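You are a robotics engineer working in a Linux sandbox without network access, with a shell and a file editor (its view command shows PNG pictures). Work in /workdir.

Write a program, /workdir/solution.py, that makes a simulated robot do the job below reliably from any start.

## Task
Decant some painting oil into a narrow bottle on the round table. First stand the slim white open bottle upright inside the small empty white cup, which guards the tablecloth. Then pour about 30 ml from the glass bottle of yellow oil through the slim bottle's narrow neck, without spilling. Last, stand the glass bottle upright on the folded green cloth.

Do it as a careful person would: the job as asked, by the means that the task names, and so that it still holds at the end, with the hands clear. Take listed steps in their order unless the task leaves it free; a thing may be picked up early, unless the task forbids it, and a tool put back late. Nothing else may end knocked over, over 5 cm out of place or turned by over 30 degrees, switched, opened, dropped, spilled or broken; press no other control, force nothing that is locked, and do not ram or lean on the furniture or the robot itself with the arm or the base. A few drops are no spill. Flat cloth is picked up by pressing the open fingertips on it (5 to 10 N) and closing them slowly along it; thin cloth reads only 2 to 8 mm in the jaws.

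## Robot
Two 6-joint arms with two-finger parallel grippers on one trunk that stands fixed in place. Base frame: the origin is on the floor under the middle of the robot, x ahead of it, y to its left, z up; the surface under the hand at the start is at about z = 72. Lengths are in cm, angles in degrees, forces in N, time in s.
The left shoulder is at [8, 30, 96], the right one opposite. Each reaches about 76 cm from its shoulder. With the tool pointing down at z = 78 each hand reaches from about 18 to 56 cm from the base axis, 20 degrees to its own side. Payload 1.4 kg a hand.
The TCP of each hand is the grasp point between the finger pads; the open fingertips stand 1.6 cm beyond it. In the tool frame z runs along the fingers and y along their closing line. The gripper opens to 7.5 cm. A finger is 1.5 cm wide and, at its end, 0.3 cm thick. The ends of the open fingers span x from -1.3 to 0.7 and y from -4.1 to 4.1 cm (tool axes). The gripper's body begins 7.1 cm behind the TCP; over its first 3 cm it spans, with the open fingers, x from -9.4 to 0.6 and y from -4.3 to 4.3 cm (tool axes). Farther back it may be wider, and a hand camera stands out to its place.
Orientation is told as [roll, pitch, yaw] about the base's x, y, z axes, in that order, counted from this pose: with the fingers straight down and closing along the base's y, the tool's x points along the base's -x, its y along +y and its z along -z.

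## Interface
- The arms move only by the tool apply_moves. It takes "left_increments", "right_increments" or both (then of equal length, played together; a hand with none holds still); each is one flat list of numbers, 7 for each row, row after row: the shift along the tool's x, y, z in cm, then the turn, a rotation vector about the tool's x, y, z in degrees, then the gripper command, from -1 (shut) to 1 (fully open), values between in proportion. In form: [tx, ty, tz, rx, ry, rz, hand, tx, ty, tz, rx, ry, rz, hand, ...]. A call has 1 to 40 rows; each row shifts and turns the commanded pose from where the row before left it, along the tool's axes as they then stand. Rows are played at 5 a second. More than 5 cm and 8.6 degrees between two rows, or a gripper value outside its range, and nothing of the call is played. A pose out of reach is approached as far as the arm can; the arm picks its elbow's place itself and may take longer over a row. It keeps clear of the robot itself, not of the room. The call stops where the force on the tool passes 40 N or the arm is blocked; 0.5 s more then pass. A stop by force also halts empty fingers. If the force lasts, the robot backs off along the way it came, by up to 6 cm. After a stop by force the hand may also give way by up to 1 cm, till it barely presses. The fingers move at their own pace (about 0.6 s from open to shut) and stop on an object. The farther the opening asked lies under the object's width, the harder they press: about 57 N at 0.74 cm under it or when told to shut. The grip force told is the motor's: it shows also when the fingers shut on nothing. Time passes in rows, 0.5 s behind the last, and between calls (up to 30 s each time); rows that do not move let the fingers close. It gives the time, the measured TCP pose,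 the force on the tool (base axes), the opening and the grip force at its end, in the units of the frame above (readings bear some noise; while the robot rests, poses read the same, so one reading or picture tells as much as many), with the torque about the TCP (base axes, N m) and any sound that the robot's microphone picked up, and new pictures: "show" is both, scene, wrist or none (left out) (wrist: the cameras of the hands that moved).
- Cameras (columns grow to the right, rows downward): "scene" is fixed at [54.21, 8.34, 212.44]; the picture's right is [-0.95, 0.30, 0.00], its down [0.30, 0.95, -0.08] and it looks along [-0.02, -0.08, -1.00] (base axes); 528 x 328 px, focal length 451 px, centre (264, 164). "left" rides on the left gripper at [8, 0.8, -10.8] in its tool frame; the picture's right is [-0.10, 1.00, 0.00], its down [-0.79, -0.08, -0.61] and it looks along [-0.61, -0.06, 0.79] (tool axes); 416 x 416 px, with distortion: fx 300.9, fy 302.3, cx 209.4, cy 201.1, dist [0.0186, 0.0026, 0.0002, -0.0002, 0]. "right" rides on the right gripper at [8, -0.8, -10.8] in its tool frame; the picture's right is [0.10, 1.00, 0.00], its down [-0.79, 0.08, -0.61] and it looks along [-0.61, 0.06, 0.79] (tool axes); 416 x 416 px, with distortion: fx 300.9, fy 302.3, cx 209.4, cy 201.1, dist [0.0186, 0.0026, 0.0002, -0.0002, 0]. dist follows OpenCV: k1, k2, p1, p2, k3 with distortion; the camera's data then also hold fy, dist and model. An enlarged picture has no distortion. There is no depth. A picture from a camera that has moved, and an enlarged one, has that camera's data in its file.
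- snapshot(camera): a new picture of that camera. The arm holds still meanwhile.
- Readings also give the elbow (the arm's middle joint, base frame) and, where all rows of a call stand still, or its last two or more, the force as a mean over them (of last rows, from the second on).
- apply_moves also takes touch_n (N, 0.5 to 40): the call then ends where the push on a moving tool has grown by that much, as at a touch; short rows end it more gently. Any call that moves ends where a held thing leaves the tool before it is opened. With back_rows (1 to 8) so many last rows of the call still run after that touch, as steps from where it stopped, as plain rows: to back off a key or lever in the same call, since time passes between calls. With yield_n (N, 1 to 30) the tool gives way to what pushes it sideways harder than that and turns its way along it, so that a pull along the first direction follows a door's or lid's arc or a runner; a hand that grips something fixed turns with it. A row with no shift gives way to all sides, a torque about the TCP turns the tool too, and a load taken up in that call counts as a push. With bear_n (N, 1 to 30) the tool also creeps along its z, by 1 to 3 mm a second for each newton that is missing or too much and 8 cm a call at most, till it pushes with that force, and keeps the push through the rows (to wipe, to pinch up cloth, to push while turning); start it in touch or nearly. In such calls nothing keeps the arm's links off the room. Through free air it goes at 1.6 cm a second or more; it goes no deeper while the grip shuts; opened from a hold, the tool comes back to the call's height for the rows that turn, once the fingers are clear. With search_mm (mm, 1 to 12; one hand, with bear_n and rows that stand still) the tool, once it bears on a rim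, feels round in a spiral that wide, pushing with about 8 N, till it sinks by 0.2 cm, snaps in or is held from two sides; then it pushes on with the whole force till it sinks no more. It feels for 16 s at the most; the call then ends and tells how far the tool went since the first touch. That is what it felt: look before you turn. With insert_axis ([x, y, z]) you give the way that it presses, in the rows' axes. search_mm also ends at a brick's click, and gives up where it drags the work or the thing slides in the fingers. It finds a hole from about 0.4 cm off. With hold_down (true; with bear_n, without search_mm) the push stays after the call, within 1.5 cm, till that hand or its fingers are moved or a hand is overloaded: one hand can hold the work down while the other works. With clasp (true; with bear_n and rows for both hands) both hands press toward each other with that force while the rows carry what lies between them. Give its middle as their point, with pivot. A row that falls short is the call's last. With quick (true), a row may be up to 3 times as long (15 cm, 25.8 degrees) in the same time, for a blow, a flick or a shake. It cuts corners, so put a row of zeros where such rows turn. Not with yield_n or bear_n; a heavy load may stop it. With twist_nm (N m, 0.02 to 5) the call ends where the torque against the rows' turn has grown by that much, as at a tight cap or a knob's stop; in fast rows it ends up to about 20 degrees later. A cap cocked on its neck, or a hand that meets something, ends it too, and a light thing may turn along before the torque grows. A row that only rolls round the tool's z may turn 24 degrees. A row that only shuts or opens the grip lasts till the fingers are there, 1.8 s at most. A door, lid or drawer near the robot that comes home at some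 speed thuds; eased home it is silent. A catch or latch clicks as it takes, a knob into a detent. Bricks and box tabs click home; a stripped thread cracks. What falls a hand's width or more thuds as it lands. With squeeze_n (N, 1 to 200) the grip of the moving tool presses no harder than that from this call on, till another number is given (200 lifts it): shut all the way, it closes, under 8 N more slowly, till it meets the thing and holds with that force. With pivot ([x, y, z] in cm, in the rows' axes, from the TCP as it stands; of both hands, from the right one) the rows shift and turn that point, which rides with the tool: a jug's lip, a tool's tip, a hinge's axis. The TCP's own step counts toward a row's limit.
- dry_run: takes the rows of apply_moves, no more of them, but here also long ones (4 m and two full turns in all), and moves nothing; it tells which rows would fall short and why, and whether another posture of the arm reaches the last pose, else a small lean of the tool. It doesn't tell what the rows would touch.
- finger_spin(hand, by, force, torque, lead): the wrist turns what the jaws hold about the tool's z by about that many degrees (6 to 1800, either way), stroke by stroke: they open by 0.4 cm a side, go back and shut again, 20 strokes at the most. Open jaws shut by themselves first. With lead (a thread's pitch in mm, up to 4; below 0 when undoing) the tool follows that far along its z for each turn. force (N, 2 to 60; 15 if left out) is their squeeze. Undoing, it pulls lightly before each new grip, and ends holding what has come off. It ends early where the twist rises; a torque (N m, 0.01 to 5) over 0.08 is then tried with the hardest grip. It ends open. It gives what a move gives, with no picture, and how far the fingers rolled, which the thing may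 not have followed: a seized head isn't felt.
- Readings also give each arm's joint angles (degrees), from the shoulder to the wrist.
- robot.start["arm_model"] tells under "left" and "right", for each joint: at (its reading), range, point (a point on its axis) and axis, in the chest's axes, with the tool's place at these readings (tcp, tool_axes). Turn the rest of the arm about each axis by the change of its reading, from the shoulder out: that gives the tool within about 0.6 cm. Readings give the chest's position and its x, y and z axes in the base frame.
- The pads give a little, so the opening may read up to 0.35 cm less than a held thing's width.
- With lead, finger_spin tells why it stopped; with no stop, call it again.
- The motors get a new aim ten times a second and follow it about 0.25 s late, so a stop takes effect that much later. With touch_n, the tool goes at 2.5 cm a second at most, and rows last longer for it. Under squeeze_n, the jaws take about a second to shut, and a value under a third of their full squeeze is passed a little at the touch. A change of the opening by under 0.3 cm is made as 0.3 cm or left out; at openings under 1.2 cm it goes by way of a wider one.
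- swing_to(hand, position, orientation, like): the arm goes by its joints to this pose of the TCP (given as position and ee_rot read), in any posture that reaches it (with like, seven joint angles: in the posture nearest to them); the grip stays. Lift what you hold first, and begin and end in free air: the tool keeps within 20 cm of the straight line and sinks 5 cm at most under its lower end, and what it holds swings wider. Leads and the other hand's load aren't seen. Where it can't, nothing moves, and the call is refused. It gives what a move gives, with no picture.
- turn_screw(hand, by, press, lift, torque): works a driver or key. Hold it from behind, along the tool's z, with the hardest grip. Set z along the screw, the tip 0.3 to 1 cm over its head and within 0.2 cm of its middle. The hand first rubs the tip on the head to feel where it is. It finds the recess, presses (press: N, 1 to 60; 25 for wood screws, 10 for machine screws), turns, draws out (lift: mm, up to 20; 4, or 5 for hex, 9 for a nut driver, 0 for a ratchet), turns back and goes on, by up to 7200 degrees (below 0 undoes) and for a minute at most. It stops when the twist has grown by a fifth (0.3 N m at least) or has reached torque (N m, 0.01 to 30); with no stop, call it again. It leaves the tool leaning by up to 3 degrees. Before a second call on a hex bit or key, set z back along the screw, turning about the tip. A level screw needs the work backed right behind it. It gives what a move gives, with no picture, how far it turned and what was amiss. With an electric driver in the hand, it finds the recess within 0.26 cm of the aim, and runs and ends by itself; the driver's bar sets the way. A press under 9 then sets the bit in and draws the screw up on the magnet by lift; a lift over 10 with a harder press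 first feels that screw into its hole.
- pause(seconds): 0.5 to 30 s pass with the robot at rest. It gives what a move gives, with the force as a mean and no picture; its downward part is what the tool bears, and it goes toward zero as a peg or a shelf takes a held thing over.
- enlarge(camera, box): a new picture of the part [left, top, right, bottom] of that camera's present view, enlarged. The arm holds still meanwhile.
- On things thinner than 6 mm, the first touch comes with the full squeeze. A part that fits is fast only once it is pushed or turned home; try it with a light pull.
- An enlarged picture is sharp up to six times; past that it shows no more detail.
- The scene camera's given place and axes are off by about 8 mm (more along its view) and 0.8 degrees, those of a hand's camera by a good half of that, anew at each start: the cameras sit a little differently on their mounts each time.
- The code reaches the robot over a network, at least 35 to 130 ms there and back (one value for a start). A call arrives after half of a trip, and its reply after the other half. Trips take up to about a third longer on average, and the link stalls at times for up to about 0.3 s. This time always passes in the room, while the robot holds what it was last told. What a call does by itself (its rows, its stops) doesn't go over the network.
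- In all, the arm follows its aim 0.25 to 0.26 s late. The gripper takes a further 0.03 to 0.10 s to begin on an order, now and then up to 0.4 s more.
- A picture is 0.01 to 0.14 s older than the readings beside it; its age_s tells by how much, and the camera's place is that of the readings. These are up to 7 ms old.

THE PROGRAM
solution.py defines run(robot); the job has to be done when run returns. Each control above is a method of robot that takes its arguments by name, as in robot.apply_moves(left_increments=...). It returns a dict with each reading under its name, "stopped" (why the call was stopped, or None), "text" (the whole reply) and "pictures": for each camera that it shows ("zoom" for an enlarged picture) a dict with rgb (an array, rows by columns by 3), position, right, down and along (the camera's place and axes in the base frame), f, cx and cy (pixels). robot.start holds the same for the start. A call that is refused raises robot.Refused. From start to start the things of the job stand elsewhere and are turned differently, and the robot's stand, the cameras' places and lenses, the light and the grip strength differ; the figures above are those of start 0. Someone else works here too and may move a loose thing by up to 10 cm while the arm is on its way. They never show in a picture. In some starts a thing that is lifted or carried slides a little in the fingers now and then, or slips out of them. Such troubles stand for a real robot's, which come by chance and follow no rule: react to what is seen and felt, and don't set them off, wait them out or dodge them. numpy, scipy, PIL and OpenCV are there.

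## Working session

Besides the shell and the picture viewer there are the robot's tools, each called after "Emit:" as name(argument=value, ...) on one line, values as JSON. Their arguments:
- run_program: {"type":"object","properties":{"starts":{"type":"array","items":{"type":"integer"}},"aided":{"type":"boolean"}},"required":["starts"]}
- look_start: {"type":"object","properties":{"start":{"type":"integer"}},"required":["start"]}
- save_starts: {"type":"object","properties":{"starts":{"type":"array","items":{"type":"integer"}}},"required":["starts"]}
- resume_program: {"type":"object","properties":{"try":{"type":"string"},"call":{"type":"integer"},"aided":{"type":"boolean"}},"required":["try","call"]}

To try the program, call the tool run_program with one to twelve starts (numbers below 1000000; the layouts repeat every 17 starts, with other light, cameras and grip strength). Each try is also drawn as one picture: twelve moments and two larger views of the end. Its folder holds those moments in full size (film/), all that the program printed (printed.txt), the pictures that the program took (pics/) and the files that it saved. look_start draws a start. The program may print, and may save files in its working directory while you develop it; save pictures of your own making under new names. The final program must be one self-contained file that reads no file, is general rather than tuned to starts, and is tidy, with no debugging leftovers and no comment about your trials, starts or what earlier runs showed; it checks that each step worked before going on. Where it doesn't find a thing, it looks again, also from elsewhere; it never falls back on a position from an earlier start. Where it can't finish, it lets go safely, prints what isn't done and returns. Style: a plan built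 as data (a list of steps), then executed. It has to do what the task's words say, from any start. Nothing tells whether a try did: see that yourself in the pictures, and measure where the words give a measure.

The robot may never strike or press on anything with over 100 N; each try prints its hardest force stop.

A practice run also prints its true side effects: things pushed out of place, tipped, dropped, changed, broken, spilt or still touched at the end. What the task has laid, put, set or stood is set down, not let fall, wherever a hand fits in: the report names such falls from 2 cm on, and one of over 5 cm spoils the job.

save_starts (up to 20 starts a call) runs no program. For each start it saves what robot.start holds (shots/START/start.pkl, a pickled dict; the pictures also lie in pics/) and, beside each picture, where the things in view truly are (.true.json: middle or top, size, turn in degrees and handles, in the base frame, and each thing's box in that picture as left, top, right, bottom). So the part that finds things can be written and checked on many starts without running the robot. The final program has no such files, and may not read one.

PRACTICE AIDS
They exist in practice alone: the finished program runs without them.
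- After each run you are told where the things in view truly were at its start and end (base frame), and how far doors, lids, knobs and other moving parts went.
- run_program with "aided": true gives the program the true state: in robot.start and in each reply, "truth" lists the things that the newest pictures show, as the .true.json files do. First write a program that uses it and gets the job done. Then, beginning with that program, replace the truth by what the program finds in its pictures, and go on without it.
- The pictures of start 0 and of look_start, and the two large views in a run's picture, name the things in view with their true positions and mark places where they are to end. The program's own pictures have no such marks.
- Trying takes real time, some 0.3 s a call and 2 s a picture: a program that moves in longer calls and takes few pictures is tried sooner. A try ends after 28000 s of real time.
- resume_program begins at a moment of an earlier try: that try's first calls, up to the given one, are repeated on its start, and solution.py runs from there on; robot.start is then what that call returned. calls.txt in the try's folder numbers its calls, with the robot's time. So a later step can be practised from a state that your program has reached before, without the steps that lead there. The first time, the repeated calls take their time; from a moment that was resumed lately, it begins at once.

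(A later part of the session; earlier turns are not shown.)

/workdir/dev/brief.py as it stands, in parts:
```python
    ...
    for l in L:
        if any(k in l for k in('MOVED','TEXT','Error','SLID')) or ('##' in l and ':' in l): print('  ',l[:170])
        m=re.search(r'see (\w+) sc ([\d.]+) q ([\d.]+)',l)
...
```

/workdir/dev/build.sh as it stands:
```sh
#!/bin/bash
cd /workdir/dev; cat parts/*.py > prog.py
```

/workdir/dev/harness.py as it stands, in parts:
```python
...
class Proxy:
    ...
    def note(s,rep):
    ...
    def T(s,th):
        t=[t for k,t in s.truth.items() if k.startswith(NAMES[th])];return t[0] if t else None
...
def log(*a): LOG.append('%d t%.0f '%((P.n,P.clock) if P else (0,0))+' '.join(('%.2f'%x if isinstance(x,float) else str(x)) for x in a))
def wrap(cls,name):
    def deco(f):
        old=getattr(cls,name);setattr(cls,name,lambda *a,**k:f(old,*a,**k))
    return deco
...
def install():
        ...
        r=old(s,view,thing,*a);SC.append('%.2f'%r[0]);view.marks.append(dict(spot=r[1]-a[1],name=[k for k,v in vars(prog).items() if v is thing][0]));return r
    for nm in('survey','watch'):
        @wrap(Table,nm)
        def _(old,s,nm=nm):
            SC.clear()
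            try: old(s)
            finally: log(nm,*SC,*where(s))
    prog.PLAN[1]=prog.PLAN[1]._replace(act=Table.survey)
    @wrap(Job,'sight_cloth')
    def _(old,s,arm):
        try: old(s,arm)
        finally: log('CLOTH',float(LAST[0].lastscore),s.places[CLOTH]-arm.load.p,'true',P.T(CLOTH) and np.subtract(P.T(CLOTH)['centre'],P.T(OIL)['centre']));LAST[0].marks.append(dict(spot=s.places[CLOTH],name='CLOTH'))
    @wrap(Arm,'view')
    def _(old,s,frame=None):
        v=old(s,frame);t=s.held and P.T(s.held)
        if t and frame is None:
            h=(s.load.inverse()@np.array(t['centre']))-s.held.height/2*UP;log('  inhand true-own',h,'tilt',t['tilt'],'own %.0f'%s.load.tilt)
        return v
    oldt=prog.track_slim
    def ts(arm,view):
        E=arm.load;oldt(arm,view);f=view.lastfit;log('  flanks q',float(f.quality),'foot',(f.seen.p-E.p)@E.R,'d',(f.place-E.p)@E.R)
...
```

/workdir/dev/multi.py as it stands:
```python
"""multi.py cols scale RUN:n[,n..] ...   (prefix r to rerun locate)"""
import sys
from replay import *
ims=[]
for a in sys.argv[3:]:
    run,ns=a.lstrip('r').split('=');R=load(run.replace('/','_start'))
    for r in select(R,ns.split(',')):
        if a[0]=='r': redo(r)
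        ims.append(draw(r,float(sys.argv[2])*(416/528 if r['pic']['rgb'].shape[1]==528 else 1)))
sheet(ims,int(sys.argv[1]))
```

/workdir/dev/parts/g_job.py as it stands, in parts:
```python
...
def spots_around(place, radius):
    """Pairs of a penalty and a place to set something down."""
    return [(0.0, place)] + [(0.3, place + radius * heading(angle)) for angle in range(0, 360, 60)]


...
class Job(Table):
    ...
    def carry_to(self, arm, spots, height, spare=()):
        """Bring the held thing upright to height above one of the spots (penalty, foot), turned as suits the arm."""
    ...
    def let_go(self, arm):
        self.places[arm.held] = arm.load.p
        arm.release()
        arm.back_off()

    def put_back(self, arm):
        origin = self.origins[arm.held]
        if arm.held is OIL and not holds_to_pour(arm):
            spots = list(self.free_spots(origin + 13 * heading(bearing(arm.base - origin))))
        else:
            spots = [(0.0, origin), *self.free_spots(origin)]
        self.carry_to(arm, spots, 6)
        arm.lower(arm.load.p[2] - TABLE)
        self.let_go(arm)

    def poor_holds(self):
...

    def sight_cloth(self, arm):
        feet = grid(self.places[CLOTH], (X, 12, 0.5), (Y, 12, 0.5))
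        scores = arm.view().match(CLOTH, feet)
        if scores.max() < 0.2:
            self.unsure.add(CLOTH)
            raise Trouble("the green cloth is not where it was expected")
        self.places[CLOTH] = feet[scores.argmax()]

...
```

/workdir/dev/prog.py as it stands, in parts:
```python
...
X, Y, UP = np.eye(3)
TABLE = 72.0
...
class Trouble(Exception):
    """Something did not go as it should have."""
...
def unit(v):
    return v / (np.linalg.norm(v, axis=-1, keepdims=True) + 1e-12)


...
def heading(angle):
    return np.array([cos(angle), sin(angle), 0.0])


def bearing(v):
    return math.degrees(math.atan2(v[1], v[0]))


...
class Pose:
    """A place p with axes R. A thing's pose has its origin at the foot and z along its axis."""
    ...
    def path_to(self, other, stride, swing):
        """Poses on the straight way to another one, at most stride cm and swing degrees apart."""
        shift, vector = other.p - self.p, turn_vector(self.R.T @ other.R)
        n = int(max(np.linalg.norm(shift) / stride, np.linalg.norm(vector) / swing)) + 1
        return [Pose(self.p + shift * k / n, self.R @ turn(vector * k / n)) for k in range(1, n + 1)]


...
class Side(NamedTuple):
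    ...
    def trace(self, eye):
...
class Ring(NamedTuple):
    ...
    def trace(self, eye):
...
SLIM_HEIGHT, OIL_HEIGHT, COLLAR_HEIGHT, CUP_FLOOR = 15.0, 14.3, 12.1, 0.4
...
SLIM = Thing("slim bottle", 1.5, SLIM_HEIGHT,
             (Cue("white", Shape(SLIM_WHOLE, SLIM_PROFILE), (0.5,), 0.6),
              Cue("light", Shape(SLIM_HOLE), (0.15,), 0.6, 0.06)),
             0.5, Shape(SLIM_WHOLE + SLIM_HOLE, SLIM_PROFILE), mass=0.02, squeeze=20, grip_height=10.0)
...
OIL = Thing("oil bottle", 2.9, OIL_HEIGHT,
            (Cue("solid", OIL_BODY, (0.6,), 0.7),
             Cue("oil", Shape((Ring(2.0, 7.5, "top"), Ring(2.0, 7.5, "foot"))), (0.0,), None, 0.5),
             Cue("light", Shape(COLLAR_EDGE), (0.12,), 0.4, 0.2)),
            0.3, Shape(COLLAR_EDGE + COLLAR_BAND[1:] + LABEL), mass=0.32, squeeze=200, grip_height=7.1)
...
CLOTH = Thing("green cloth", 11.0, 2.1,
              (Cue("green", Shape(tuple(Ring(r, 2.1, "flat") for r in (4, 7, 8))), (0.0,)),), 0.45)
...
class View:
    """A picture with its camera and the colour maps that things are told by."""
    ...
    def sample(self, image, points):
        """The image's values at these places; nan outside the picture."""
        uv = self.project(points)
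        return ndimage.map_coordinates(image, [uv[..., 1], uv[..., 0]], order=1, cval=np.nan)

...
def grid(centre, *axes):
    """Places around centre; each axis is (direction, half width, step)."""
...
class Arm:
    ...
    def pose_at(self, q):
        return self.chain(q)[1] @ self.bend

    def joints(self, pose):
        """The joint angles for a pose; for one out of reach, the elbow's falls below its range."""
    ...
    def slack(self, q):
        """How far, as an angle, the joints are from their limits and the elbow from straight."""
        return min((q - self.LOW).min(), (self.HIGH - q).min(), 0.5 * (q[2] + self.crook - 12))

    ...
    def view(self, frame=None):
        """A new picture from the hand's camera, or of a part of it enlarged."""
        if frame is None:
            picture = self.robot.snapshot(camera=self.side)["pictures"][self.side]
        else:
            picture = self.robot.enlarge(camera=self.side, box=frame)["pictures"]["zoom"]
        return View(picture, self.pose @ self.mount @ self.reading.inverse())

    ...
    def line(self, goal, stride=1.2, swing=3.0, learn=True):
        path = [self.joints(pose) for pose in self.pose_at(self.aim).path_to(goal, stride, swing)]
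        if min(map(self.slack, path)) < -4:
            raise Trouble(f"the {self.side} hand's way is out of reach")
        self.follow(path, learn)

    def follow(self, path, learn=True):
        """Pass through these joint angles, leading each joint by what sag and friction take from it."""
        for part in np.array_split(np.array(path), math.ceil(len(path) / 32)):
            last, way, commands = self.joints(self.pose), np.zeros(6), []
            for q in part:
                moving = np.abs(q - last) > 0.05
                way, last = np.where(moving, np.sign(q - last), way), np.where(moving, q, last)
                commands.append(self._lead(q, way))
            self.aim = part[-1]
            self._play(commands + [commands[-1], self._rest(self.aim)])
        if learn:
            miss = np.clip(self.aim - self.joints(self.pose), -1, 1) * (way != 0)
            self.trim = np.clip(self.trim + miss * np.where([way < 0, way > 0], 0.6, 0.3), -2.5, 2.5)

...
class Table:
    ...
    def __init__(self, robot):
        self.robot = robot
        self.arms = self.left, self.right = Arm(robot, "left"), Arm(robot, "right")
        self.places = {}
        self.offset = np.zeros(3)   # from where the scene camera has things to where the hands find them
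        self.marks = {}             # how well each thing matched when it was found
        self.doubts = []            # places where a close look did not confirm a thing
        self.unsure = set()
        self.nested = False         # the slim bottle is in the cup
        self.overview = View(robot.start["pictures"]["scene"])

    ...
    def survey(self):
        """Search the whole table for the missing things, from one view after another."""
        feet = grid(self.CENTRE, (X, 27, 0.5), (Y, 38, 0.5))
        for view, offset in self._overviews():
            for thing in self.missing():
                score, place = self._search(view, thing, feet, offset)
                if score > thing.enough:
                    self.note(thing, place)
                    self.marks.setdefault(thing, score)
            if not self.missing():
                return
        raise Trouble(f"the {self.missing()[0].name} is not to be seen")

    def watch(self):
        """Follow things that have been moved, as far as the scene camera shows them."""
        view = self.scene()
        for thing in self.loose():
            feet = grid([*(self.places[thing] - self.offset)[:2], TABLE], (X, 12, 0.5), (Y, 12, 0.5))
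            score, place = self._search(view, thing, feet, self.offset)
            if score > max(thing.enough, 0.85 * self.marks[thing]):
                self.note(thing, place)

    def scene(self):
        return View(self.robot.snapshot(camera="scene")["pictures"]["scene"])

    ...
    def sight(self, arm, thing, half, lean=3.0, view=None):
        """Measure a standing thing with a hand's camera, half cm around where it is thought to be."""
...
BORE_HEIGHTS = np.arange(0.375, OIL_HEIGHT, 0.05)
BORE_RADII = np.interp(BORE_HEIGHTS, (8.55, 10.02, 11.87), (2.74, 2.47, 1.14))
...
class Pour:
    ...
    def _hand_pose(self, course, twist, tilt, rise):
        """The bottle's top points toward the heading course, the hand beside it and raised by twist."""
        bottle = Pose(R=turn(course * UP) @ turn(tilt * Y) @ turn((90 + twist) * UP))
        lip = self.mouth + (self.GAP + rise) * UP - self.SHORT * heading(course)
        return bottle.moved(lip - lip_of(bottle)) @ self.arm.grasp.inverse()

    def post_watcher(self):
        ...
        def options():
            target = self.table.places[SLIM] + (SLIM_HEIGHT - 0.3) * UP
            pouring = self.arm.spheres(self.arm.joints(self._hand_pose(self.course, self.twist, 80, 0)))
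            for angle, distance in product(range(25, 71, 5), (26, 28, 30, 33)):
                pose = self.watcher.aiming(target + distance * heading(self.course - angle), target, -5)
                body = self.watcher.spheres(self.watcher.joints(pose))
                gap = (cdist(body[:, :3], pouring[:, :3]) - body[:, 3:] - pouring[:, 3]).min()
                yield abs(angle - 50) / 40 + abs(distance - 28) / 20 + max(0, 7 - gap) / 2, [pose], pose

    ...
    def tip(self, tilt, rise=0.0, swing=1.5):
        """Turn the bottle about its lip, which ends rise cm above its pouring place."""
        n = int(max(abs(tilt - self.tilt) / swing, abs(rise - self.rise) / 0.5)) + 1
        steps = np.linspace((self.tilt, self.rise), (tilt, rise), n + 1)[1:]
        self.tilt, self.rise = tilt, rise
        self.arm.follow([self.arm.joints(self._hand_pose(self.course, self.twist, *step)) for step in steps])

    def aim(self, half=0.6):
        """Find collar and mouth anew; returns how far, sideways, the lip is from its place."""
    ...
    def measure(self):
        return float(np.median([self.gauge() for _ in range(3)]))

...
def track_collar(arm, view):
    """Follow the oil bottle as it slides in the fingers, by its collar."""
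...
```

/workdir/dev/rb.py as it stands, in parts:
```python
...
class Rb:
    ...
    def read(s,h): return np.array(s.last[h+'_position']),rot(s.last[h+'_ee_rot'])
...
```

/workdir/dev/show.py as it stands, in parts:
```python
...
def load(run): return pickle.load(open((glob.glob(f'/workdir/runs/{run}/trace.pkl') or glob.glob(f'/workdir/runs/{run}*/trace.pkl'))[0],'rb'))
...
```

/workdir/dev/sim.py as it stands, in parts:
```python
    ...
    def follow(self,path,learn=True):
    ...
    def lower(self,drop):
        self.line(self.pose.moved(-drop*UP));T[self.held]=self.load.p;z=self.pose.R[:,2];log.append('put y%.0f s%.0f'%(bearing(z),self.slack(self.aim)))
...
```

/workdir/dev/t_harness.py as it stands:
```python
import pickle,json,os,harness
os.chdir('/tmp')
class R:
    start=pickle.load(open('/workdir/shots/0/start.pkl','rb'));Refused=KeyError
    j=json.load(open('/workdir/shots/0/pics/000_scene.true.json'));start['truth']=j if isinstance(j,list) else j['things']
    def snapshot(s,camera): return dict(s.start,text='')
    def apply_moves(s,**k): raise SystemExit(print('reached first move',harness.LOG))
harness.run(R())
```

```bash
cd /workdir/dev; python brief.py 023; grep -n "" ../runs/023_start17/trace.txt | awk '/pour 30/,0' | grep -v "inhand\|see BAND" | cut -c1-190 | awk 'NR>8' | grep -v "see COLLAR sc 0.[5-9]" | head -90
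```

```text
===== 023_start17 132 t261 165 5 58 grips 2.92@9.9 5.75@7.2
   83 t151 SLID oil bottle [ 0.08 -0.34 -0.23] 0.03
   97 t164 ## setback: the oil bottle's collar is not where it was expected
   110 t205 ## setback: the oil bottle does not line up with the cloth
   q SLIM 0.80@10/0.51 CUP 0.70@16/0.68 RIM 0.91@21/1.00 NECK 0.71@52/0.26 OIL 0.77@43/0.46 COLLAR 0.79@63/0.50 BAND 0.42@96/0.24
   V 58:169 63:169 68:170 73:167 75:167 75:167 75:167 75:167 58:191 58:194 58:192 77:150 76:162 76:156 78:164 maxhead 0.06
67:52 t110 STANCE 165 5 58 watch [-11.76  25.21  -0.6 ]
68:56 t131 r 77 at [66.2  9.4 90.5] err [ 0.05 -0.05 -0.43] dq [-0.   0.5 -0.4  0.5 -0.1 -0. ] sl 12 op 5.75 T [65.8  8.8 90.4] 57
71:57 t131   see NECK sc 0.26 q 0.94 (0.94 0.94) d [ 0.46  0.23 -1.8 ] lean [-1.2 -0.8 -0. ] 
72:57 t131 AIM gap [-0.1  0.3  5.6] tilt 57.6 mouth [59.72 11.51 87.69] true [-0.13  0.53  5.89] tilt 57
74:58 t131 GAUGE tilt 57.6 level -2.37 head -2.58 V 169.0 off [-0.65 -0.25 -0.17] 
75:59 t134 r 4 at [66.8  9.6 87.9] err [-0.03 -0.02 -0.31] dq [ 0.   0.2  0.2 -0.1 -0.2  0.2] sl 14 op 5.75 T [66.4  9.  87.9] 62
78:60 t134   see NECK sc 0.61 q 0.78 (0.78 0.78) d [ 0.08 -0.03 -0.1 ] lean [-0.3 -0.2 -0. ] 
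79:60 t134 AIM gap [-0.47 -0.03  2.58] tilt 62.7 mouth [59.8  11.49 87.59] true [-0.43  0.18  2.8 ] tilt 62
81:61 t134 GAUGE tilt 62.7 level -1.96 head -1.95 V 169.2 off [-0.78 -0.34 -0.14] 
82:62 t137 r 4 at [67.   9.5 88.3] err [ 0.08 -0.05  0.34] dq [-0.1 -0.2 -0.2  0.3  0.2  0.1] sl 15 op 5.75 T [66.6  9.  88.3] 67
85:63 t137   see NECK sc 0.59 q 0.77 (0.77 0.77) d [ 0.05 -0.01 -0.05] lean [-0.2 -0.2 -0. ] 
86:63 t137 AIM gap [-0.49  0.05  2.38] tilt 68.0 mouth [59.85 11.48 87.54] true [-0.45  0.18  2.59] tilt 67
88:64 t137 GAUGE tilt 68.0 level -1.50 head -1.27 V 169.5 off [-0.79 -0.35 -0.12] 
89:65 t139 r 4 at [67.2  9.5 87.6] err [ 0.08  0.02 -0.14] dq [ 0.   0.3 -0.6  0.5 -0.1 -0. ] sl 16 op 5.75 T [66.7  9.1 87.6] 72
92:66 t139   see NECK sc 0.64 q 0.75 (0.28 0.75) d [ 0.05 -0.03 -0.06] lean [-0.2 -0.5 -0. ] 
93:66 t139 AIM gap [-0.47 -0.08  1.16] tilt 72.8 mouth [59.9  11.45 87.48] true [-0.4   0.02  1.27] tilt 72
95:67 t139 GAUGE tilt 72.8 level -1.07 head -0.63 V 167.3 off [-0.82 -0.39 -0.11] 
96:68 t142 r 2 at [67.1  9.5 87.8] err [-0.06  0.07 -0.11] dq [ 0.1  0.2  0.1 -0.4  0.   0.1] sl 16 op 5.75 T [66.7  9.  87.9] 74
99:69 t142   see NECK sc 0.67 q 0.79 (0.40 0.79) d [-0.01  0.04 -0.01] lean [-0.1 -0.2  0. ] 
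100:69 t142 AIM gap [-0.39 -0.01  1.1 ] tilt 75.2 mouth [59.89 11.49 87.47] true [-0.39  0.15  1.32] tilt 74
102:70 t142 GAUGE tilt 75.2 level -0.83 head -0.29 V 167.3 off [-0.8  -0.39 -0.09] 
104:71 t142 GAUGE tilt 75.2 level -0.83 head -0.29 V 167.3 off [-0.8  -0.4  -0.09] 
106:72 t142 GAUGE tilt 75.2 level -0.83 head -0.29 V 167.3 off [-0.79 -0.41 -0.09] 
108:73 t142 GAUGE tilt 75.2 level -0.83 head -0.29 V 167.3 off [-0.79 -0.42 -0.09] 
109:74 t144 r 1 at [68.3  9.2 88.2] err [-0.07  0.09  0.3 ] dq [ 0.1 -0.4  0.2 -0.1  0.1 -0.3] sl 13 op 5.75 T [67.8  8.9 88.2] 75
110:75 t145 r 1 at [69.6  8.8 87.8] err [-0.08  0.03 -0.18] dq [ 0.1 -0.   0.3 -0.1 -0.1 -0.1] sl 10 op 5.75 T [69.1  8.3 87.8] 74
111:76 t147 r 1 at [70.9  8.7 87.8] err [ 0.01  0.19 -0.13] dq [ 0.1  0.9 -1.7  0.8  0.2  0. ] sl 5 op 5.75 T [70.4  8.1 87.7] 74
112:77 t148 r 1 at [68.4  6.2 83.2] err [ -0.55  -0.51 -19.02] dq [ -0.1 -10.   45.5 -11.7  -0.2  -0.2] sl -23 op 5.75 T [68.   5.6 83. ] 57
114:78 t148 GAUGE tilt 57.9 level -1.74 head -1.94 V 191.1 off [-0.87 -0.47 -0.15] poured -23.9
116:79 t148 GAUGE tilt 57.9 level -1.65 head -1.85 V 194.2 off [-0.87 -0.49 -0.19] poured -26.9
118:80 t148 GAUGE tilt 57.9 level -1.72 head -1.92 V 191.8 off [-0.86 -0.5  -0.18] poured -24.5
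121:82 t151 r 1 at [72.3  8.1 89.6] err [ 0.21 -0.09  1.27] dq [-0.1 -1.3  0.9 -0.9 -0.1 -0. ] sl -4 op 5.75 T [71.9  7.8 89.7] 77
124:83 t151 SLID oil bottle [ 0.08 -0.34 -0.23] 0.03
126:84 t151 GAUGE tilt 77.4 level -0.90 head -0.27 V 150.5 off [-0.75 -0.45 -0.16] poured 41.3
127:85 t152 r 1 at [71.9  8.  86.6] err [-0.3  -0.04 -1.4 ] dq [ 0.1 -2.5  7.  -3.  -0.3  0.2] sl -6 op 5.75 T [71.3  7.5 86.5] 75
131:87 t152 GAUGE tilt 76.0 level -0.85 head -0.28 V 161.6 off [-0.94 -0.61 -0.12] poured 30.2
132:88 t154 r 1 at [71.8  7.9 86.4] err [-0.37 -0.24 -1.91] dq [-0.1 -1.7  6.  -2.3  0.1  0.3] sl -4 op 5.75 T [71.2  7.4 86.3] 75
136:90 t154 GAUGE tilt 76.4 level -0.91 head -0.32 V 156.0 off [-1.   -0.64 -0.15] poured 35.8
137:91 t156 r 1 at [72.   8.2 87.4] err [-0.16  0.08 -1.  ] dq [ 0.2  0.7 -0.1  0.6 -0.2  0.1] sl -3 op 5.75 T [71.5  7.5 87.3] 77
141:93 t156 GAUGE tilt 78.0 level -0.60 head 0.06 V 164.2 off [-1.01 -0.66 -0.34] poured 27.6
142:94 t158 r 2 at [67.9  6.  82.3] err [ -1.05  -0.61 -19.83] dq [ -0.1 -10.9  48.2 -12.   -0.2  -0. ] sl -23 op 5.75 T [67.5  5.5 82.4] 56
144:97 t164 r 9 at [64.9  5.3 84.5] err [ -1.24  -0.52 -19.12] dq [  0.   -8.4  44.2 -10.   -0.1  -0.2] sl -23 op 5.75 T [64.6  4.8 84.5] 40
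145:97 t164 ## setback: the oil bottle's collar is not where it was expected
146:97 t164 ## free the hands after a setback
147:98 t167 l 9 at [51.7 26.2 95.6] err [-0.06 -0.04 -0.08] dq [-0.1  0.   0.1  0.1  0.   0.2] sl 27 op 7.48
148:99 t171 l 15 at [30.9 33.  98.9] err [-0.13 -0.   -0.11] dq [ 0.1 -0.4  0.6 -0.3 -0.2  0.4] sl 8 op 7.48
149:100 t174 r 3 at [ 66.2   6.  103.6] err [ 0.07  0.19 -1.94] dq [ 0.   2.3 -1.9  2.3  0.4  0.2] sl 8 op 5.75 T [ 65.9   5.5 103.6] 55
150:102 t188 r 60 at [ 36.9 -21.2  91.1] err [ 0.01 -0.14 -0.15] dq [-0.2  1.3 -1.3  2.1 -0.2 -0.5] sl 33 op 5.75 T [ 36.9 -21.6  91.2] 2
151:102 t188 ## stand the oil bottle on the cloth
152:103 t188 watch 0.71 0.89 cup [59.3 10.8]e[0.1 0.5] gree [ 54.3 -10. ]e[-0.1 -0.3]
153:105 t199 r 41 at [54.3 -8.9 87.7] err [ 0.06  0.1  -0.63] dq [ 0.1  1.6 -1.6  1.3  0.2  0.1] sl 16 op 5.75 T [54.3 -9.5 87.7] 2
155:106 t199 CLOTH 0.28 [ 3.56 -2.61 -8.47] true [ -0.1  -0.8 -14.6]
156:107 t202 r 9 at [ 57.4 -10.6  87.6] err [-0.13 -0.02 -0.73] dq [-0.   1.  -0.3  0.4  0.3 -0.1] sl 13 op 5.75 T [ 57.3 -11.1  87.6] 2
158:108 t202 CLOTH 0.37 [-1.03  1.52 -8.37] true [ -3.1   0.8 -14.6]
159:109 t205 r 4 at [56.  -8.  88.1] err [-0.09  0.04 -0.24] dq [ 0.   0.7 -0.8  1.   0.1 -0.2] sl 15 op 5.75 T [55.9 -8.4 88.1] 1
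161:110 t205 CLOTH 0.28 [-0.19 -7.03 -8.86] true [ -1.7  -1.9 -15.1]
162:110 t205 ## setback: the oil bottle does not line up with the cloth
163:110 t205 ## free the hands after a setback
164:111 t206 r 1 at [55.8 -8.  88.1] err [-0.24 -0.03 -0.37] dq [-0.   0.1  0.7 -0.   0.1  0.3] sl 15 op 5.75 T [55.7 -8.4 88.1] 1
165:113 t220 r 56 at [ 37.1 -21.   91.5] err [ 0.24 -0.01  0.33] dq [ 0.1 -0.3 -0.4 -0.   0.1  0.1] sl 14 op 5.75 T [ 37.  -21.5  91.8] 1
166:113 t220 ## stand the oil bottle on the cloth
167:114 t220 watch 0.71 0.89 cup [59.3 10.8]e[0.1 0.5] gree [ 54.3 -10. ]e[-0.1 -0.3]
168:116 t233 r 50 at [54.3 -9.  88.5] err [ 0.   -0.    0.23] dq [-0.  -0.2 -0.1  0.3  0.1  0.1] sl 16 op 5.75 T [54.2 -9.6 88.6] 0
170:117 t233 CLOTH 0.31 [ 2.45  0.5  -9.33] true [  0.   -0.7 -15.6]
171:118 t236 r 11 at [56.5 -7.6 88.3] err [-0.   -0.02  0.01] dq [-0.  -0.3  0.6 -0.6  0.  -0. ] sl 14 op 5.75 T [56.5 -8.1 88.3] 0
173:119 t236 CLOTH 0.30 [-0.37  0.53 -9.11] true [ -2.3  -2.2 -15.3]
176:121 t239 r 8 at [56.5 -7.6 82.4] err [-0.05 -0.03 -0.08] dq [-0.   0.1  0.1  0.   0.1 -0.1] sl 14 op 5.75 T [56.4 -8.1 82.4] 1
177:122 t241 r 2 at [56.8 -7.5 82.3] err [0.28 0.01 0.22] dq [ 0.  -0.2 -0.2 -0.5 -0.3  0.1] sl 14 op 5.75 T [56.8 -8.1 82.3] 0
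178:123 t242 r 2 at [56.4 -7.7 81.5] err [-0.11 -0.14 -0.22] dq [-0.1  0.2 -0.1  0.5 -0.1 -0.2] sl 14 op 5.75 T [56.3 -8.1 81.5] 1
179:124 t243 r 2 at [56.5 -7.5 81.2] err [-0.05  0.02 -0.07] dq [ 0.   0.1  0.   0.1 -0.   0. ] sl 14 op 5.75 T [56.4 -8.1 81.2] 1
180:125 t245 r 2 at [56.7 -7.4 81.2] err [0.2  0.1  0.27] dq [ 0.1 -0.2 -0.1 -0.5  0.1  0. ] sl 14 op 5.75 T [56.7 -8.  81.2] 0
181:126 t246 r 2 at [56.7 -7.4 81.2] err [0.2  0.12 0.66] dq [ 0.1 -0.7  0.  -0.2  0.2  0.4] sl 14 op 5.75 T [56.7 -8.  81.2] 0
182:127 t248 r 2 at [56.8 -7.4 81.2] err [0.26 0.16 1.05] dq [ 0.  -1.1  0.1 -0.3  0.6  0.5] sl 14 op 5.75 T [56.8 -8.  81.2] 1
183:128 t249 r 3 at [56.7 -7.5 81.1] err [ 0.21  0.02 -0.07] dq [-0.  -0.   0.6 -1.7  0.3  0.4] sl 14 op 5.75 T [56.7 -8.  81.2] 1
184:130 t254 r 9 at [56.4 -9.6 90.6] err [-0.02  0.15 -0.53] dq [ 0.2  0.2  0.6 -0.9 -0.4  0.4] sl 14 op 7.51
185:131 t254   see OIL sc 0.61 q 0.88 (0.88 0.88) d [-0.06 -0.14  0.22] lean [-0.7  0.2  0. ] true-place [-0.08 -0.37 -0.09]
186:131 t254 ## take the hands clear
187:132 t261 r 24 at [ 31.  -33.   99.1] err [0.01 0.01 0.14] dq [-0.   0.1 -0.4  0.4  0.1  0.1] sl 10 op 7.51
188:132 t261 ## done, with about 28 ml poured
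```

View /workdir/runs/023_start17/film.png

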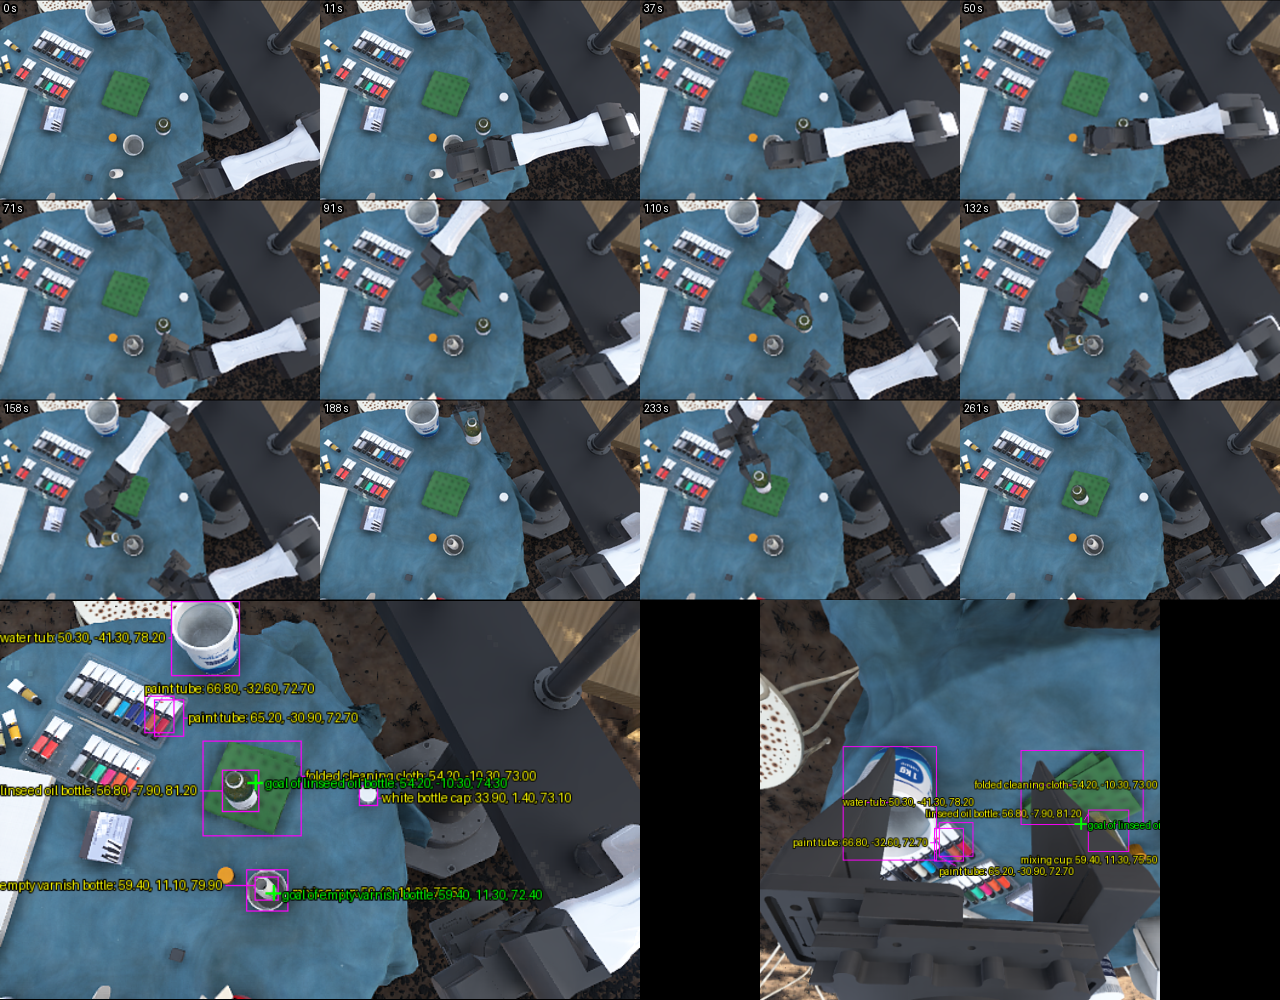

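```bash
cd /workdir/dev; python multi.py 3 1.0 023/17=106,108,110,78,84,93
```

```text
(no output)
```

View /workdir/dev/m.png

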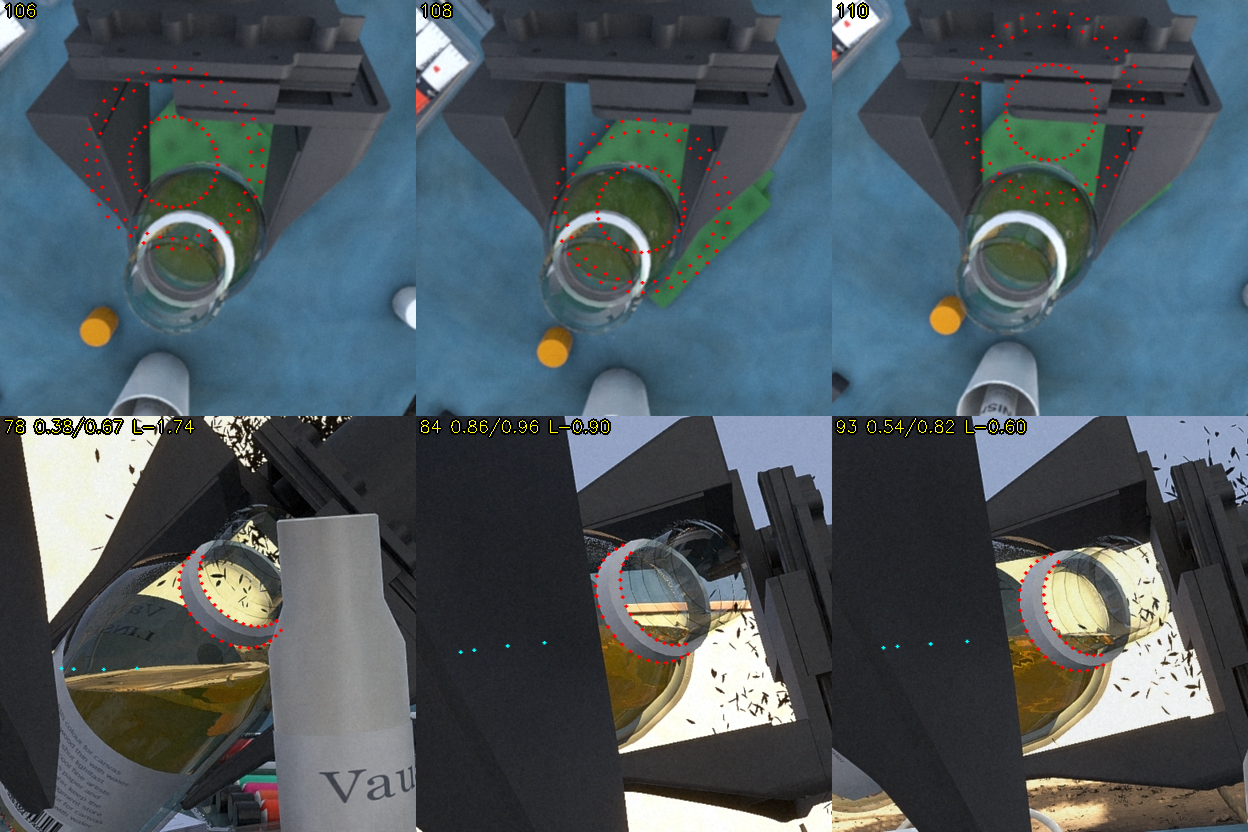

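```bash
cd /workdir/dev; cat > t_level.py <<'E'
import sys,glob
from show import *
def lv(view,bottle):
    axis = bottle.R[:, 2]
    side, up = unit(np.cross(UP, axis)), unit(UP - axis * axis[2])
    side *= np.sign(side @ (view.eye - bottle.p))
    shoulder = (BORE_HEIGHTS > 7.8) & (BORE_HEIGHTS < 11.5)
    h, r, levels = BORE_HEIGHTS[shoulder], BORE_RADII[shoulder], np.arange(-4.5, 0.6, 0.01)
    high = (levels[:, None] - (h - COLLAR_HEIGHT) * axis[2]) / up[2]
    wide = np.sqrt(np.maximum(r ** 2 - high ** 2, 0))
    line = bottle.p + h[:, None] * axis + high[..., None] * up + wide[..., None] * side
    step = sum(view.sample(view.maps["amber"], line - d * UP) - view.sample(view.maps["amber"], line + d * UP) for d in (0.03, 0.08, 0.15))
    scores = np.nansum(step * (wide > 0.3), 1);k=scores.argmax()
    far=np.abs(levels-levels[k])>0.25
    return scores[k],(wide[k]>0.3).sum(),np.mean(step[k][wide[k]>0.3]>0.15),scores[far].max()
for f in sorted(glob.glob('/workdir/runs/0[12]*/trace.pkl')):
    if f.split('/')[-2]<sys.argv[1]: continue
    o=[]
    for r in pickle.load(open(f,'rb')):
        for m in r['marks']:
            if 'level' in m and 'bottle' in m: o.append((r['n'],)+lv(View(r['pic'],Pose(*r['corr'])),Pose(*m['bottle'])))
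    if o: print(f.split('/')[-2],' '.join('%d:%.0f/%d/%.2f/%.0f'%x for x in o))
E
python t_level.py 018
```

```text
020_start0 61:38/74/0.99/9 64:67/74/1.00/6 67:72/74/1.00/7 70:70/74/1.00/4 71:71/74/1.00/4 72:70/74/1.00/4 73:71/74/1.00/4 77:72/74/1.00/5 80:72/74/1.00/5 83:71/74/1.00/8 86:76/74/1.00/6 89:78/74/1.00/7 92:79/74/1.00/7 95:78/74/1.00/9 98:80/74/1.00/10 101:79/74/1.00/9 104:78/74/1.00/8 107:58/74/1.00/8 108:58/74/1.00/7 109:58/74/1.00/8
020_start4 58:34/71/1.00/8 61:41/74/1.00/8 64:69/74/1.00/5 67:73/74/1.00/4 68:73/74/1.00/4 69:73/74/1.00/5 70:73/74/1.00/5 74:75/74/1.00/5 77:79/74/1.00/6 80:81/74/1.00/7 83:84/74/1.00/6 86:83/74/1.00/6 89:85/74/0.99/7 92:75/74/1.00/7 95:77/74/1.00/8 98:80/74/1.00/8 101:79/74/1.00/9 104:63/74/1.00/7 105:62/74/1.00/7 106:63/74/1.00/7
023_start17 58:28/59/1.00/6 61:31/66/0.98/8 64:52/74/0.95/15 67:54/74/0.89/7 70:59/74/0.92/6 71:58/74/0.92/5 72:58/74/0.92/6 73:59/74/0.92/6 78:34/70/0.99/14 79:37/71/0.97/9 80:39/70/1.00/14 84:1/74/0.03/1 87:9/74/0.11/1 90:7/74/0.15/6 93:7/74/0.08/1
```

```bash
cd /workdir/dev; python multi.py 4 0.75 020/0=60:110:7 020/4=58:106:12 023/17=58,70
```

```text
(no output)
```

View /workdir/dev/m.png

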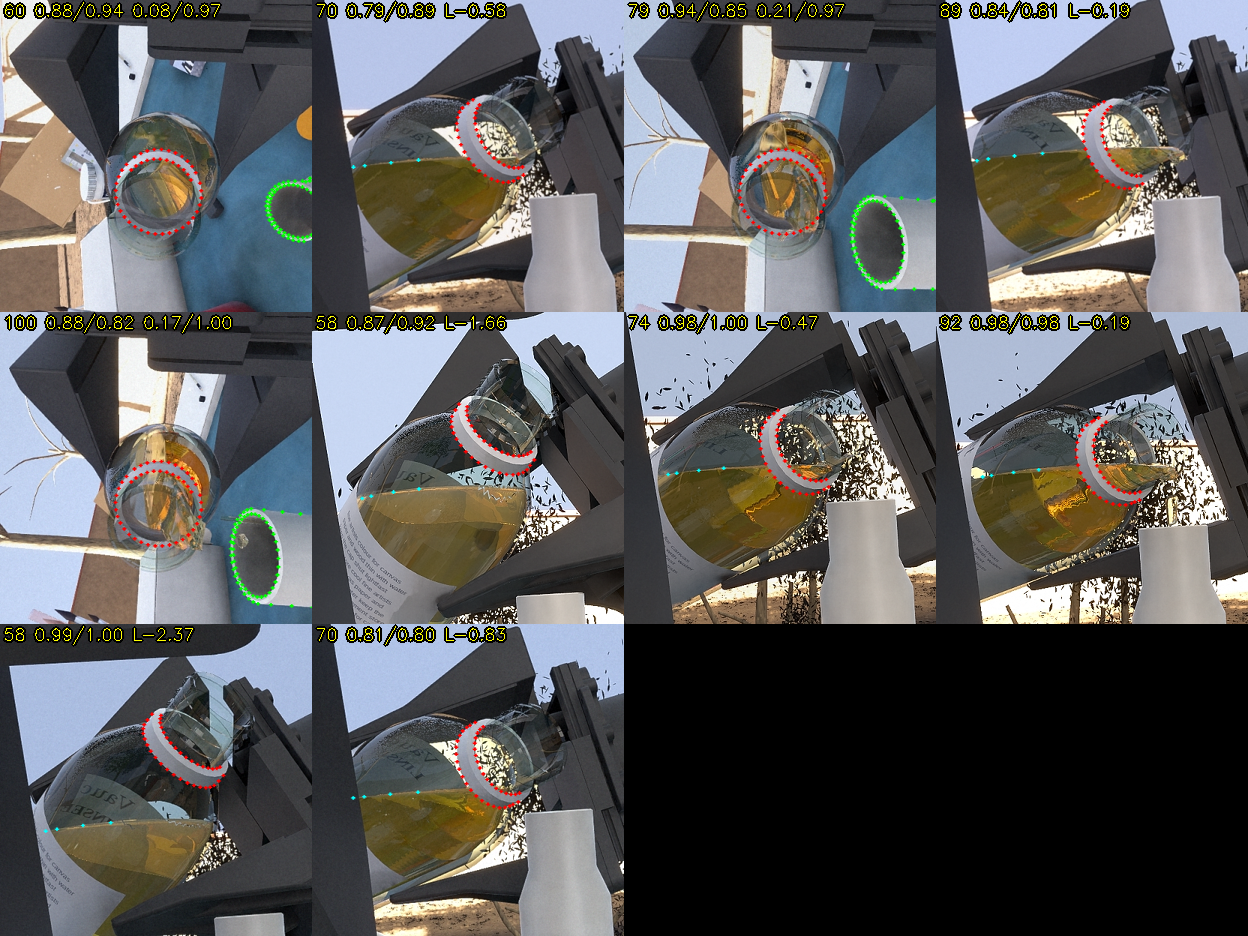

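```bash
cd /workdir/dev; cat > ed.py <<'E'
def sub(f,a,b):
    f=f if '.' in f else [p for p in __import__('glob').glob('/workdir/dev/parts/%s_*.py'%f)][0]
    s=open(f).read();assert s.count(a)==1,(f,a,s.count(a));open(f,'w').write(s.replace(a,b))
E
python - <<'E'
from ed import sub
sub('d','''        path = [self.joints(pose) for pose in self.pose_at(self.aim).path_to(goal, stride, swing)]
        if min(map(self.slack, path)) < -4:
            raise Trouble(f"the {self.side} hand's way is out of reach")
        self.follow(path, learn)
''','''        self.follow([self.joints(pose) for pose in self.pose_at(self.aim).path_to(goal, stride, swing)], learn)
''')
sub('d','''        for part in np.array_split(''','''        if min(map(self.slack, path)) < min(-3, self.slack(self.aim) - 1):
            raise Trouble(f"the {self.side} hand's way is out of reach")
        for part in np.array_split(''')
sub('f','''        self.tilt, self.rise = tilt, rise
        self.arm.follow([self.arm.joints(self._hand_pose(self.course, self.twist, *step)) for step in steps])
''','''        self.arm.follow([self.arm.joints(self._hand_pose(self.course, self.twist, *step)) for step in steps])
        self.tilt, self.rise = tilt, rise
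''')
sub('f','''            target = self.table.places[SLIM] + (SLIM_HEIGHT - 0.3) * UP
''','''            target = self.table.places[SLIM] + (SLIM_HEIGHT - 0.3) * UP - 2.5 * heading(self.course)
''')
sub('f','product(range(25, 71, 5), (26, 28, 30, 33))','product(range(25, 71, 5), (27, 29, 31, 34))')
sub('f','abs(distance - 28) / 20','abs(distance - 29) / 20')
sub('f','''    scores = np.nansum(step * (wide > 0.3), 1)
    return levels[scores.argmax()]
''','''    step = np.nan_to_num(step) * (wide > 0.3)
    best = step.sum(1).argmax()
    if np.sum(step[best] > 0.15) < 0.35 * len(h):
        raise Trouble("the oil's surface is not to be seen")
    return levels[best]
''')
sub('e','''        self.marks = {}             # how well each thing matched when it was found
''','''        self.marks = {}             # how well each thing matched when it was first found
        self.views = {}             # the overview in which each thing was last found
''')
sub('e','''                    self.marks.setdefault(thing, score)
''','''                    self.marks.setdefault(thing, score)
                    self.views[thing] = view
''')
sub('e','''            if score > max(thing.enough, 0.85 * self.marks[thing]):
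                self.note(thing, place)
''','''            if score > max(thing.enough, 0.85 * self.marks[thing]):
                self.note(thing, place)
                self.views[thing] = view
''')
s=open('parts/g_job.py').read()
a,b=s.index('    def sight_cloth'),s.index('        self.let_go(arm)\n        if self.sight(arm, OIL, 2)')
s=s[:a]+'''    def check_cloth(self):
        """See, past the hand, that no green has turned to bare tablecloth around the cloth, nor the reverse."""
        points = grid(self.places[CLOTH] - self.offset, (X, 18, 1), (Y, 18, 1))
        then, now = (view.sample(view.maps["green"], points) for view in (self.views[CLOTH], self.scene()))
        if np.sum(then * now < -0.25) > 25:
            self.unsure.add(CLOTH)
            raise Trouble("the green cloth has been moved")

    def stand_oil(self):
        arm = self.right
        self.watch()
        top = self.places[CLOTH] + CLOTH.height * UP
        self.carry_to(arm, spots_around(top + 0.7 * heading(bearing(self.CENTRE - top)), 2.0), 7)
        self.check_cloth()
        track_collar(arm, arm.view())
        arm.lower(arm.load.p[2] - TABLE - CLOTH.height)
        self.check_cloth()
'''+s[b:]
open('parts/g_job.py','w').write(s)
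s=open('harness.py').read()
a,b=s.index("    @wrap(Job,'sight_cloth')"),s.index("    @wrap(Arm,'view')")
s=s[:a]+'''    @wrap(Job,'check_cloth')
    def _(old,s):
        try: old(s)
        finally:
            pts=grid(s.places[CLOTH]-s.offset,(X,18,1),(Y,18,1));a,b=(v.sample(v.maps['green'],pts) for v in (s.views[CLOTH],LAST[0]))
            log('CLOTH changed',int(np.sum(a*b<-0.25)),'green',int(np.sum(b>0.5)),'true',P.T(CLOTH) and np.subtract(P.T(CLOTH)['centre'],P.T(OIL)['centre']));LAST[0].marks.append(dict(spot=s.places[CLOTH]-s.offset,name='CLOTH'))
'''+s[b:]
open('harness.py','w').write(s)
sub('brief.py',"('MOVED','TEXT','Error','SLID')","('MOVED','TEXT','Error','SLID','CLOTH ch')")
E
./build.sh
cat > extra.py <<'E'
@wrap(Pour,'run')
def _(old,s,dose):
    s.aim=lambda *a:(prog.track_collar(s.arm,s.arm.view()),0.0)[1]
    for k in range(4):
        s.mouth=s.mouth+1.4*heading(s.course+100);s.tip(s.tilt)
    s.measure()
    old(s,dose)
E
python t_harness.py | cut -c1-100; sed -n 1,40p sim.py | cut -c1-160
```

```text
reached first move ['0 t0 mount left [ 0.39 -0.51 -0.3 ]', '0 t0 mount right [-0.33  0.52  0.61]', '
"""Kinematic stand-in for the robot, with vision replaced by the truth: checks planning and clutter clearance."""
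import pickle,json,sys,time
import prog
from prog import *
from t_scene import truth
np.set_printoptions(suppress=True,linewidth=200,precision=1)
def things(s):
    d={}
    for c in('scene','left','right'):
        j=json.load(open(f'../shots/{s}/pics/000_{c}.true.json'));j=j if isinstance(j,list) else j['things']
        d.update({t['name']:t for t in j if 'centre' in t})
    return d
def sim(s,moves={},extra=False,bend=(0,0,0)):
    class Robot:
        start=pickle.load(open(f'../shots/{s}/start.pkl','rb'));Refused=KeyError
        def pause(self,seconds): pass
    T={k:np.array([*v[:2],72.])+moves.get(k,0) for k,v in truth(s).items()};robot=Robot();log=[];worst={}
    clutter={n:t for n,t in things(s).items() if not n.startswith(('empty var','mixing','linseed','folded','round','tablecloth')) and t['foot_top_z'][0]>60 and 
    J=Job(robot);state={'step':'','V':0,'rows':0}
    for a in J.arms: a.bend=Pose(R=turn(bend))
    def follow(self,path,learn=True):
        for q in path:
            S=self.spheres(q);state['rows']+=1
            for n,t in clutter.items():
                c=np.array(t['centre']);l=(S[:,:3]-c)@turn(t['yaw']*UP);hs=np.array(t['size'])/2
                o=np.maximum(abs(l)-hs,0)
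                if abs(hs[0]-hs[1])<0.3: o[:,0]=np.maximum(np.hypot(l[:,0],l[:,1])-hs[0],0);o[:,1]=0
                g=(np.linalg.norm(o,axis=1)-S[:,3]).min()
                if g<worst.get(n,(3,))[0]: worst[n]=(round(g,1),state['step'],self.side[0])
            sl=self.slack(q)
            if sl<worst.get('slack',(3,))[0]: worst['slack']=(round(sl,1),state['step'],self.side[0])
        self.aim=path[-1];self.reading=self.chain(self.aim)[1]
    Arm.follow=follow;Arm._play=lambda self,*a,**k:setattr(self,'opening',7.5)
    def close_on(self,thing,pose):
        self.held=thing;self.opening=2*thing.radius;self.hold_at(pose);z=self.pose.R[:,2];log.append('%s y%.0f e%.0f s%.0f'%(thing.name[:4],bearing(z),elevation
    Arm.close_on=close_on
    def lower(self,drop):
        self.line(self.pose.moved(-drop*UP));T[self.held]=self.load.p;z=self.pose.R[:,2];log.append('put y%.0f s%.0f'%(bearing(z),self.slack(self.aim)))
    Arm.lower=lower
    class V:
```

```bash
cd /workdir/dev; sed -i 's/then \* now < -0.25/then * now < -0.6/' parts/g_job.py; sed -i 's/a\*b<-0.25/a*b<-0.6/' harness.py; ./build.sh; python t_harness.py | cut -c1-60
```

```text
reached first move ['0 t0 mount left [ 0.39 -0.51 -0.3 ]', '
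```

Emit:
run_program(starts=[17], aided=true)

```text
start 17: the program ran to its end; ended at 208 s after 132 calls; force stops 0; side effects: spilled 28 ml or g; something was spilt; picture: runs/024_start17/film.png
truly, at the start (base frame, cm): empty varnish bottle middle [68.7, 18.0, 79.5], turned -38.0 degrees; mixing cup top [59.4, 11.3, 72.4], turned -166.0 degrees; linseed oil bottle middle [46.6, 9.3, 79.1], turned 124.0 degrees; folded cleaning cloth middle [54.2, -10.3, 73.0], turned -43.0 degrees; water tub middle [50.3, -41.3, 78.2], turned -153.0 degrees; mixing cup middle [59.4, 11.3, 75.5], turned -166.0 degrees; paint tube middle [65.2, -30.9, 72.7], turned 130.0 degrees; paint tube middle [66.8, -32.6, 72.7], turned 130.0 degrees; white bottle cap middle [33.9, 1.4, 73.1], turned -135.0 degrees; tube cap middle [68.8, -27.8, 73.1], turned 130.0 degrees; paint tube middle [68.4, -34.3, 72.7], turned 130.0 degrees; narrow white paintbrush middle [72.8, 28.8, 79.2], turned -157.0 degrees; tube cap middle [70.4, -29.6, 73.1], turned 130.0 degrees; paint tube middle [69.7, -36.3, 72.7], turned 130.0 degrees; tube cap middle [72.0, -31.3, 73.1], turned 130.0 degrees; red brush pot middle [73.8, 30.3, 77.0], turned -135.0 degrees
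truly, at the end (base frame, cm): empty varnish bottle middle [59.2, 11.3, 79.9], turned -52.0 degrees; mixing cup top [59.4, 11.3, 72.4], turned -166.0 degrees; linseed oil bottle middle [54.6, -9.7, 81.2], turned 104.0 degrees; folded cleaning cloth middle [54.2, -10.3, 73.0], turned -43.0 degrees; water tub middle [50.3, -41.3, 78.2], turned -153.0 degrees; white bottle cap middle [33.9, 1.4, 73.1], turned -135.0 degrees; mixing cup middle [59.4, 11.3, 75.5], turned -166.0 degrees; paint tube middle [65.2, -30.9, 72.7], turned 130.0 degrees
truly, parts that move: charcoal box tray slides from 0 (shut) to 82 (open) mm: 0 at the start, 0 to 0 on the way, 0 at the end
done, with about 27 ml poured
```

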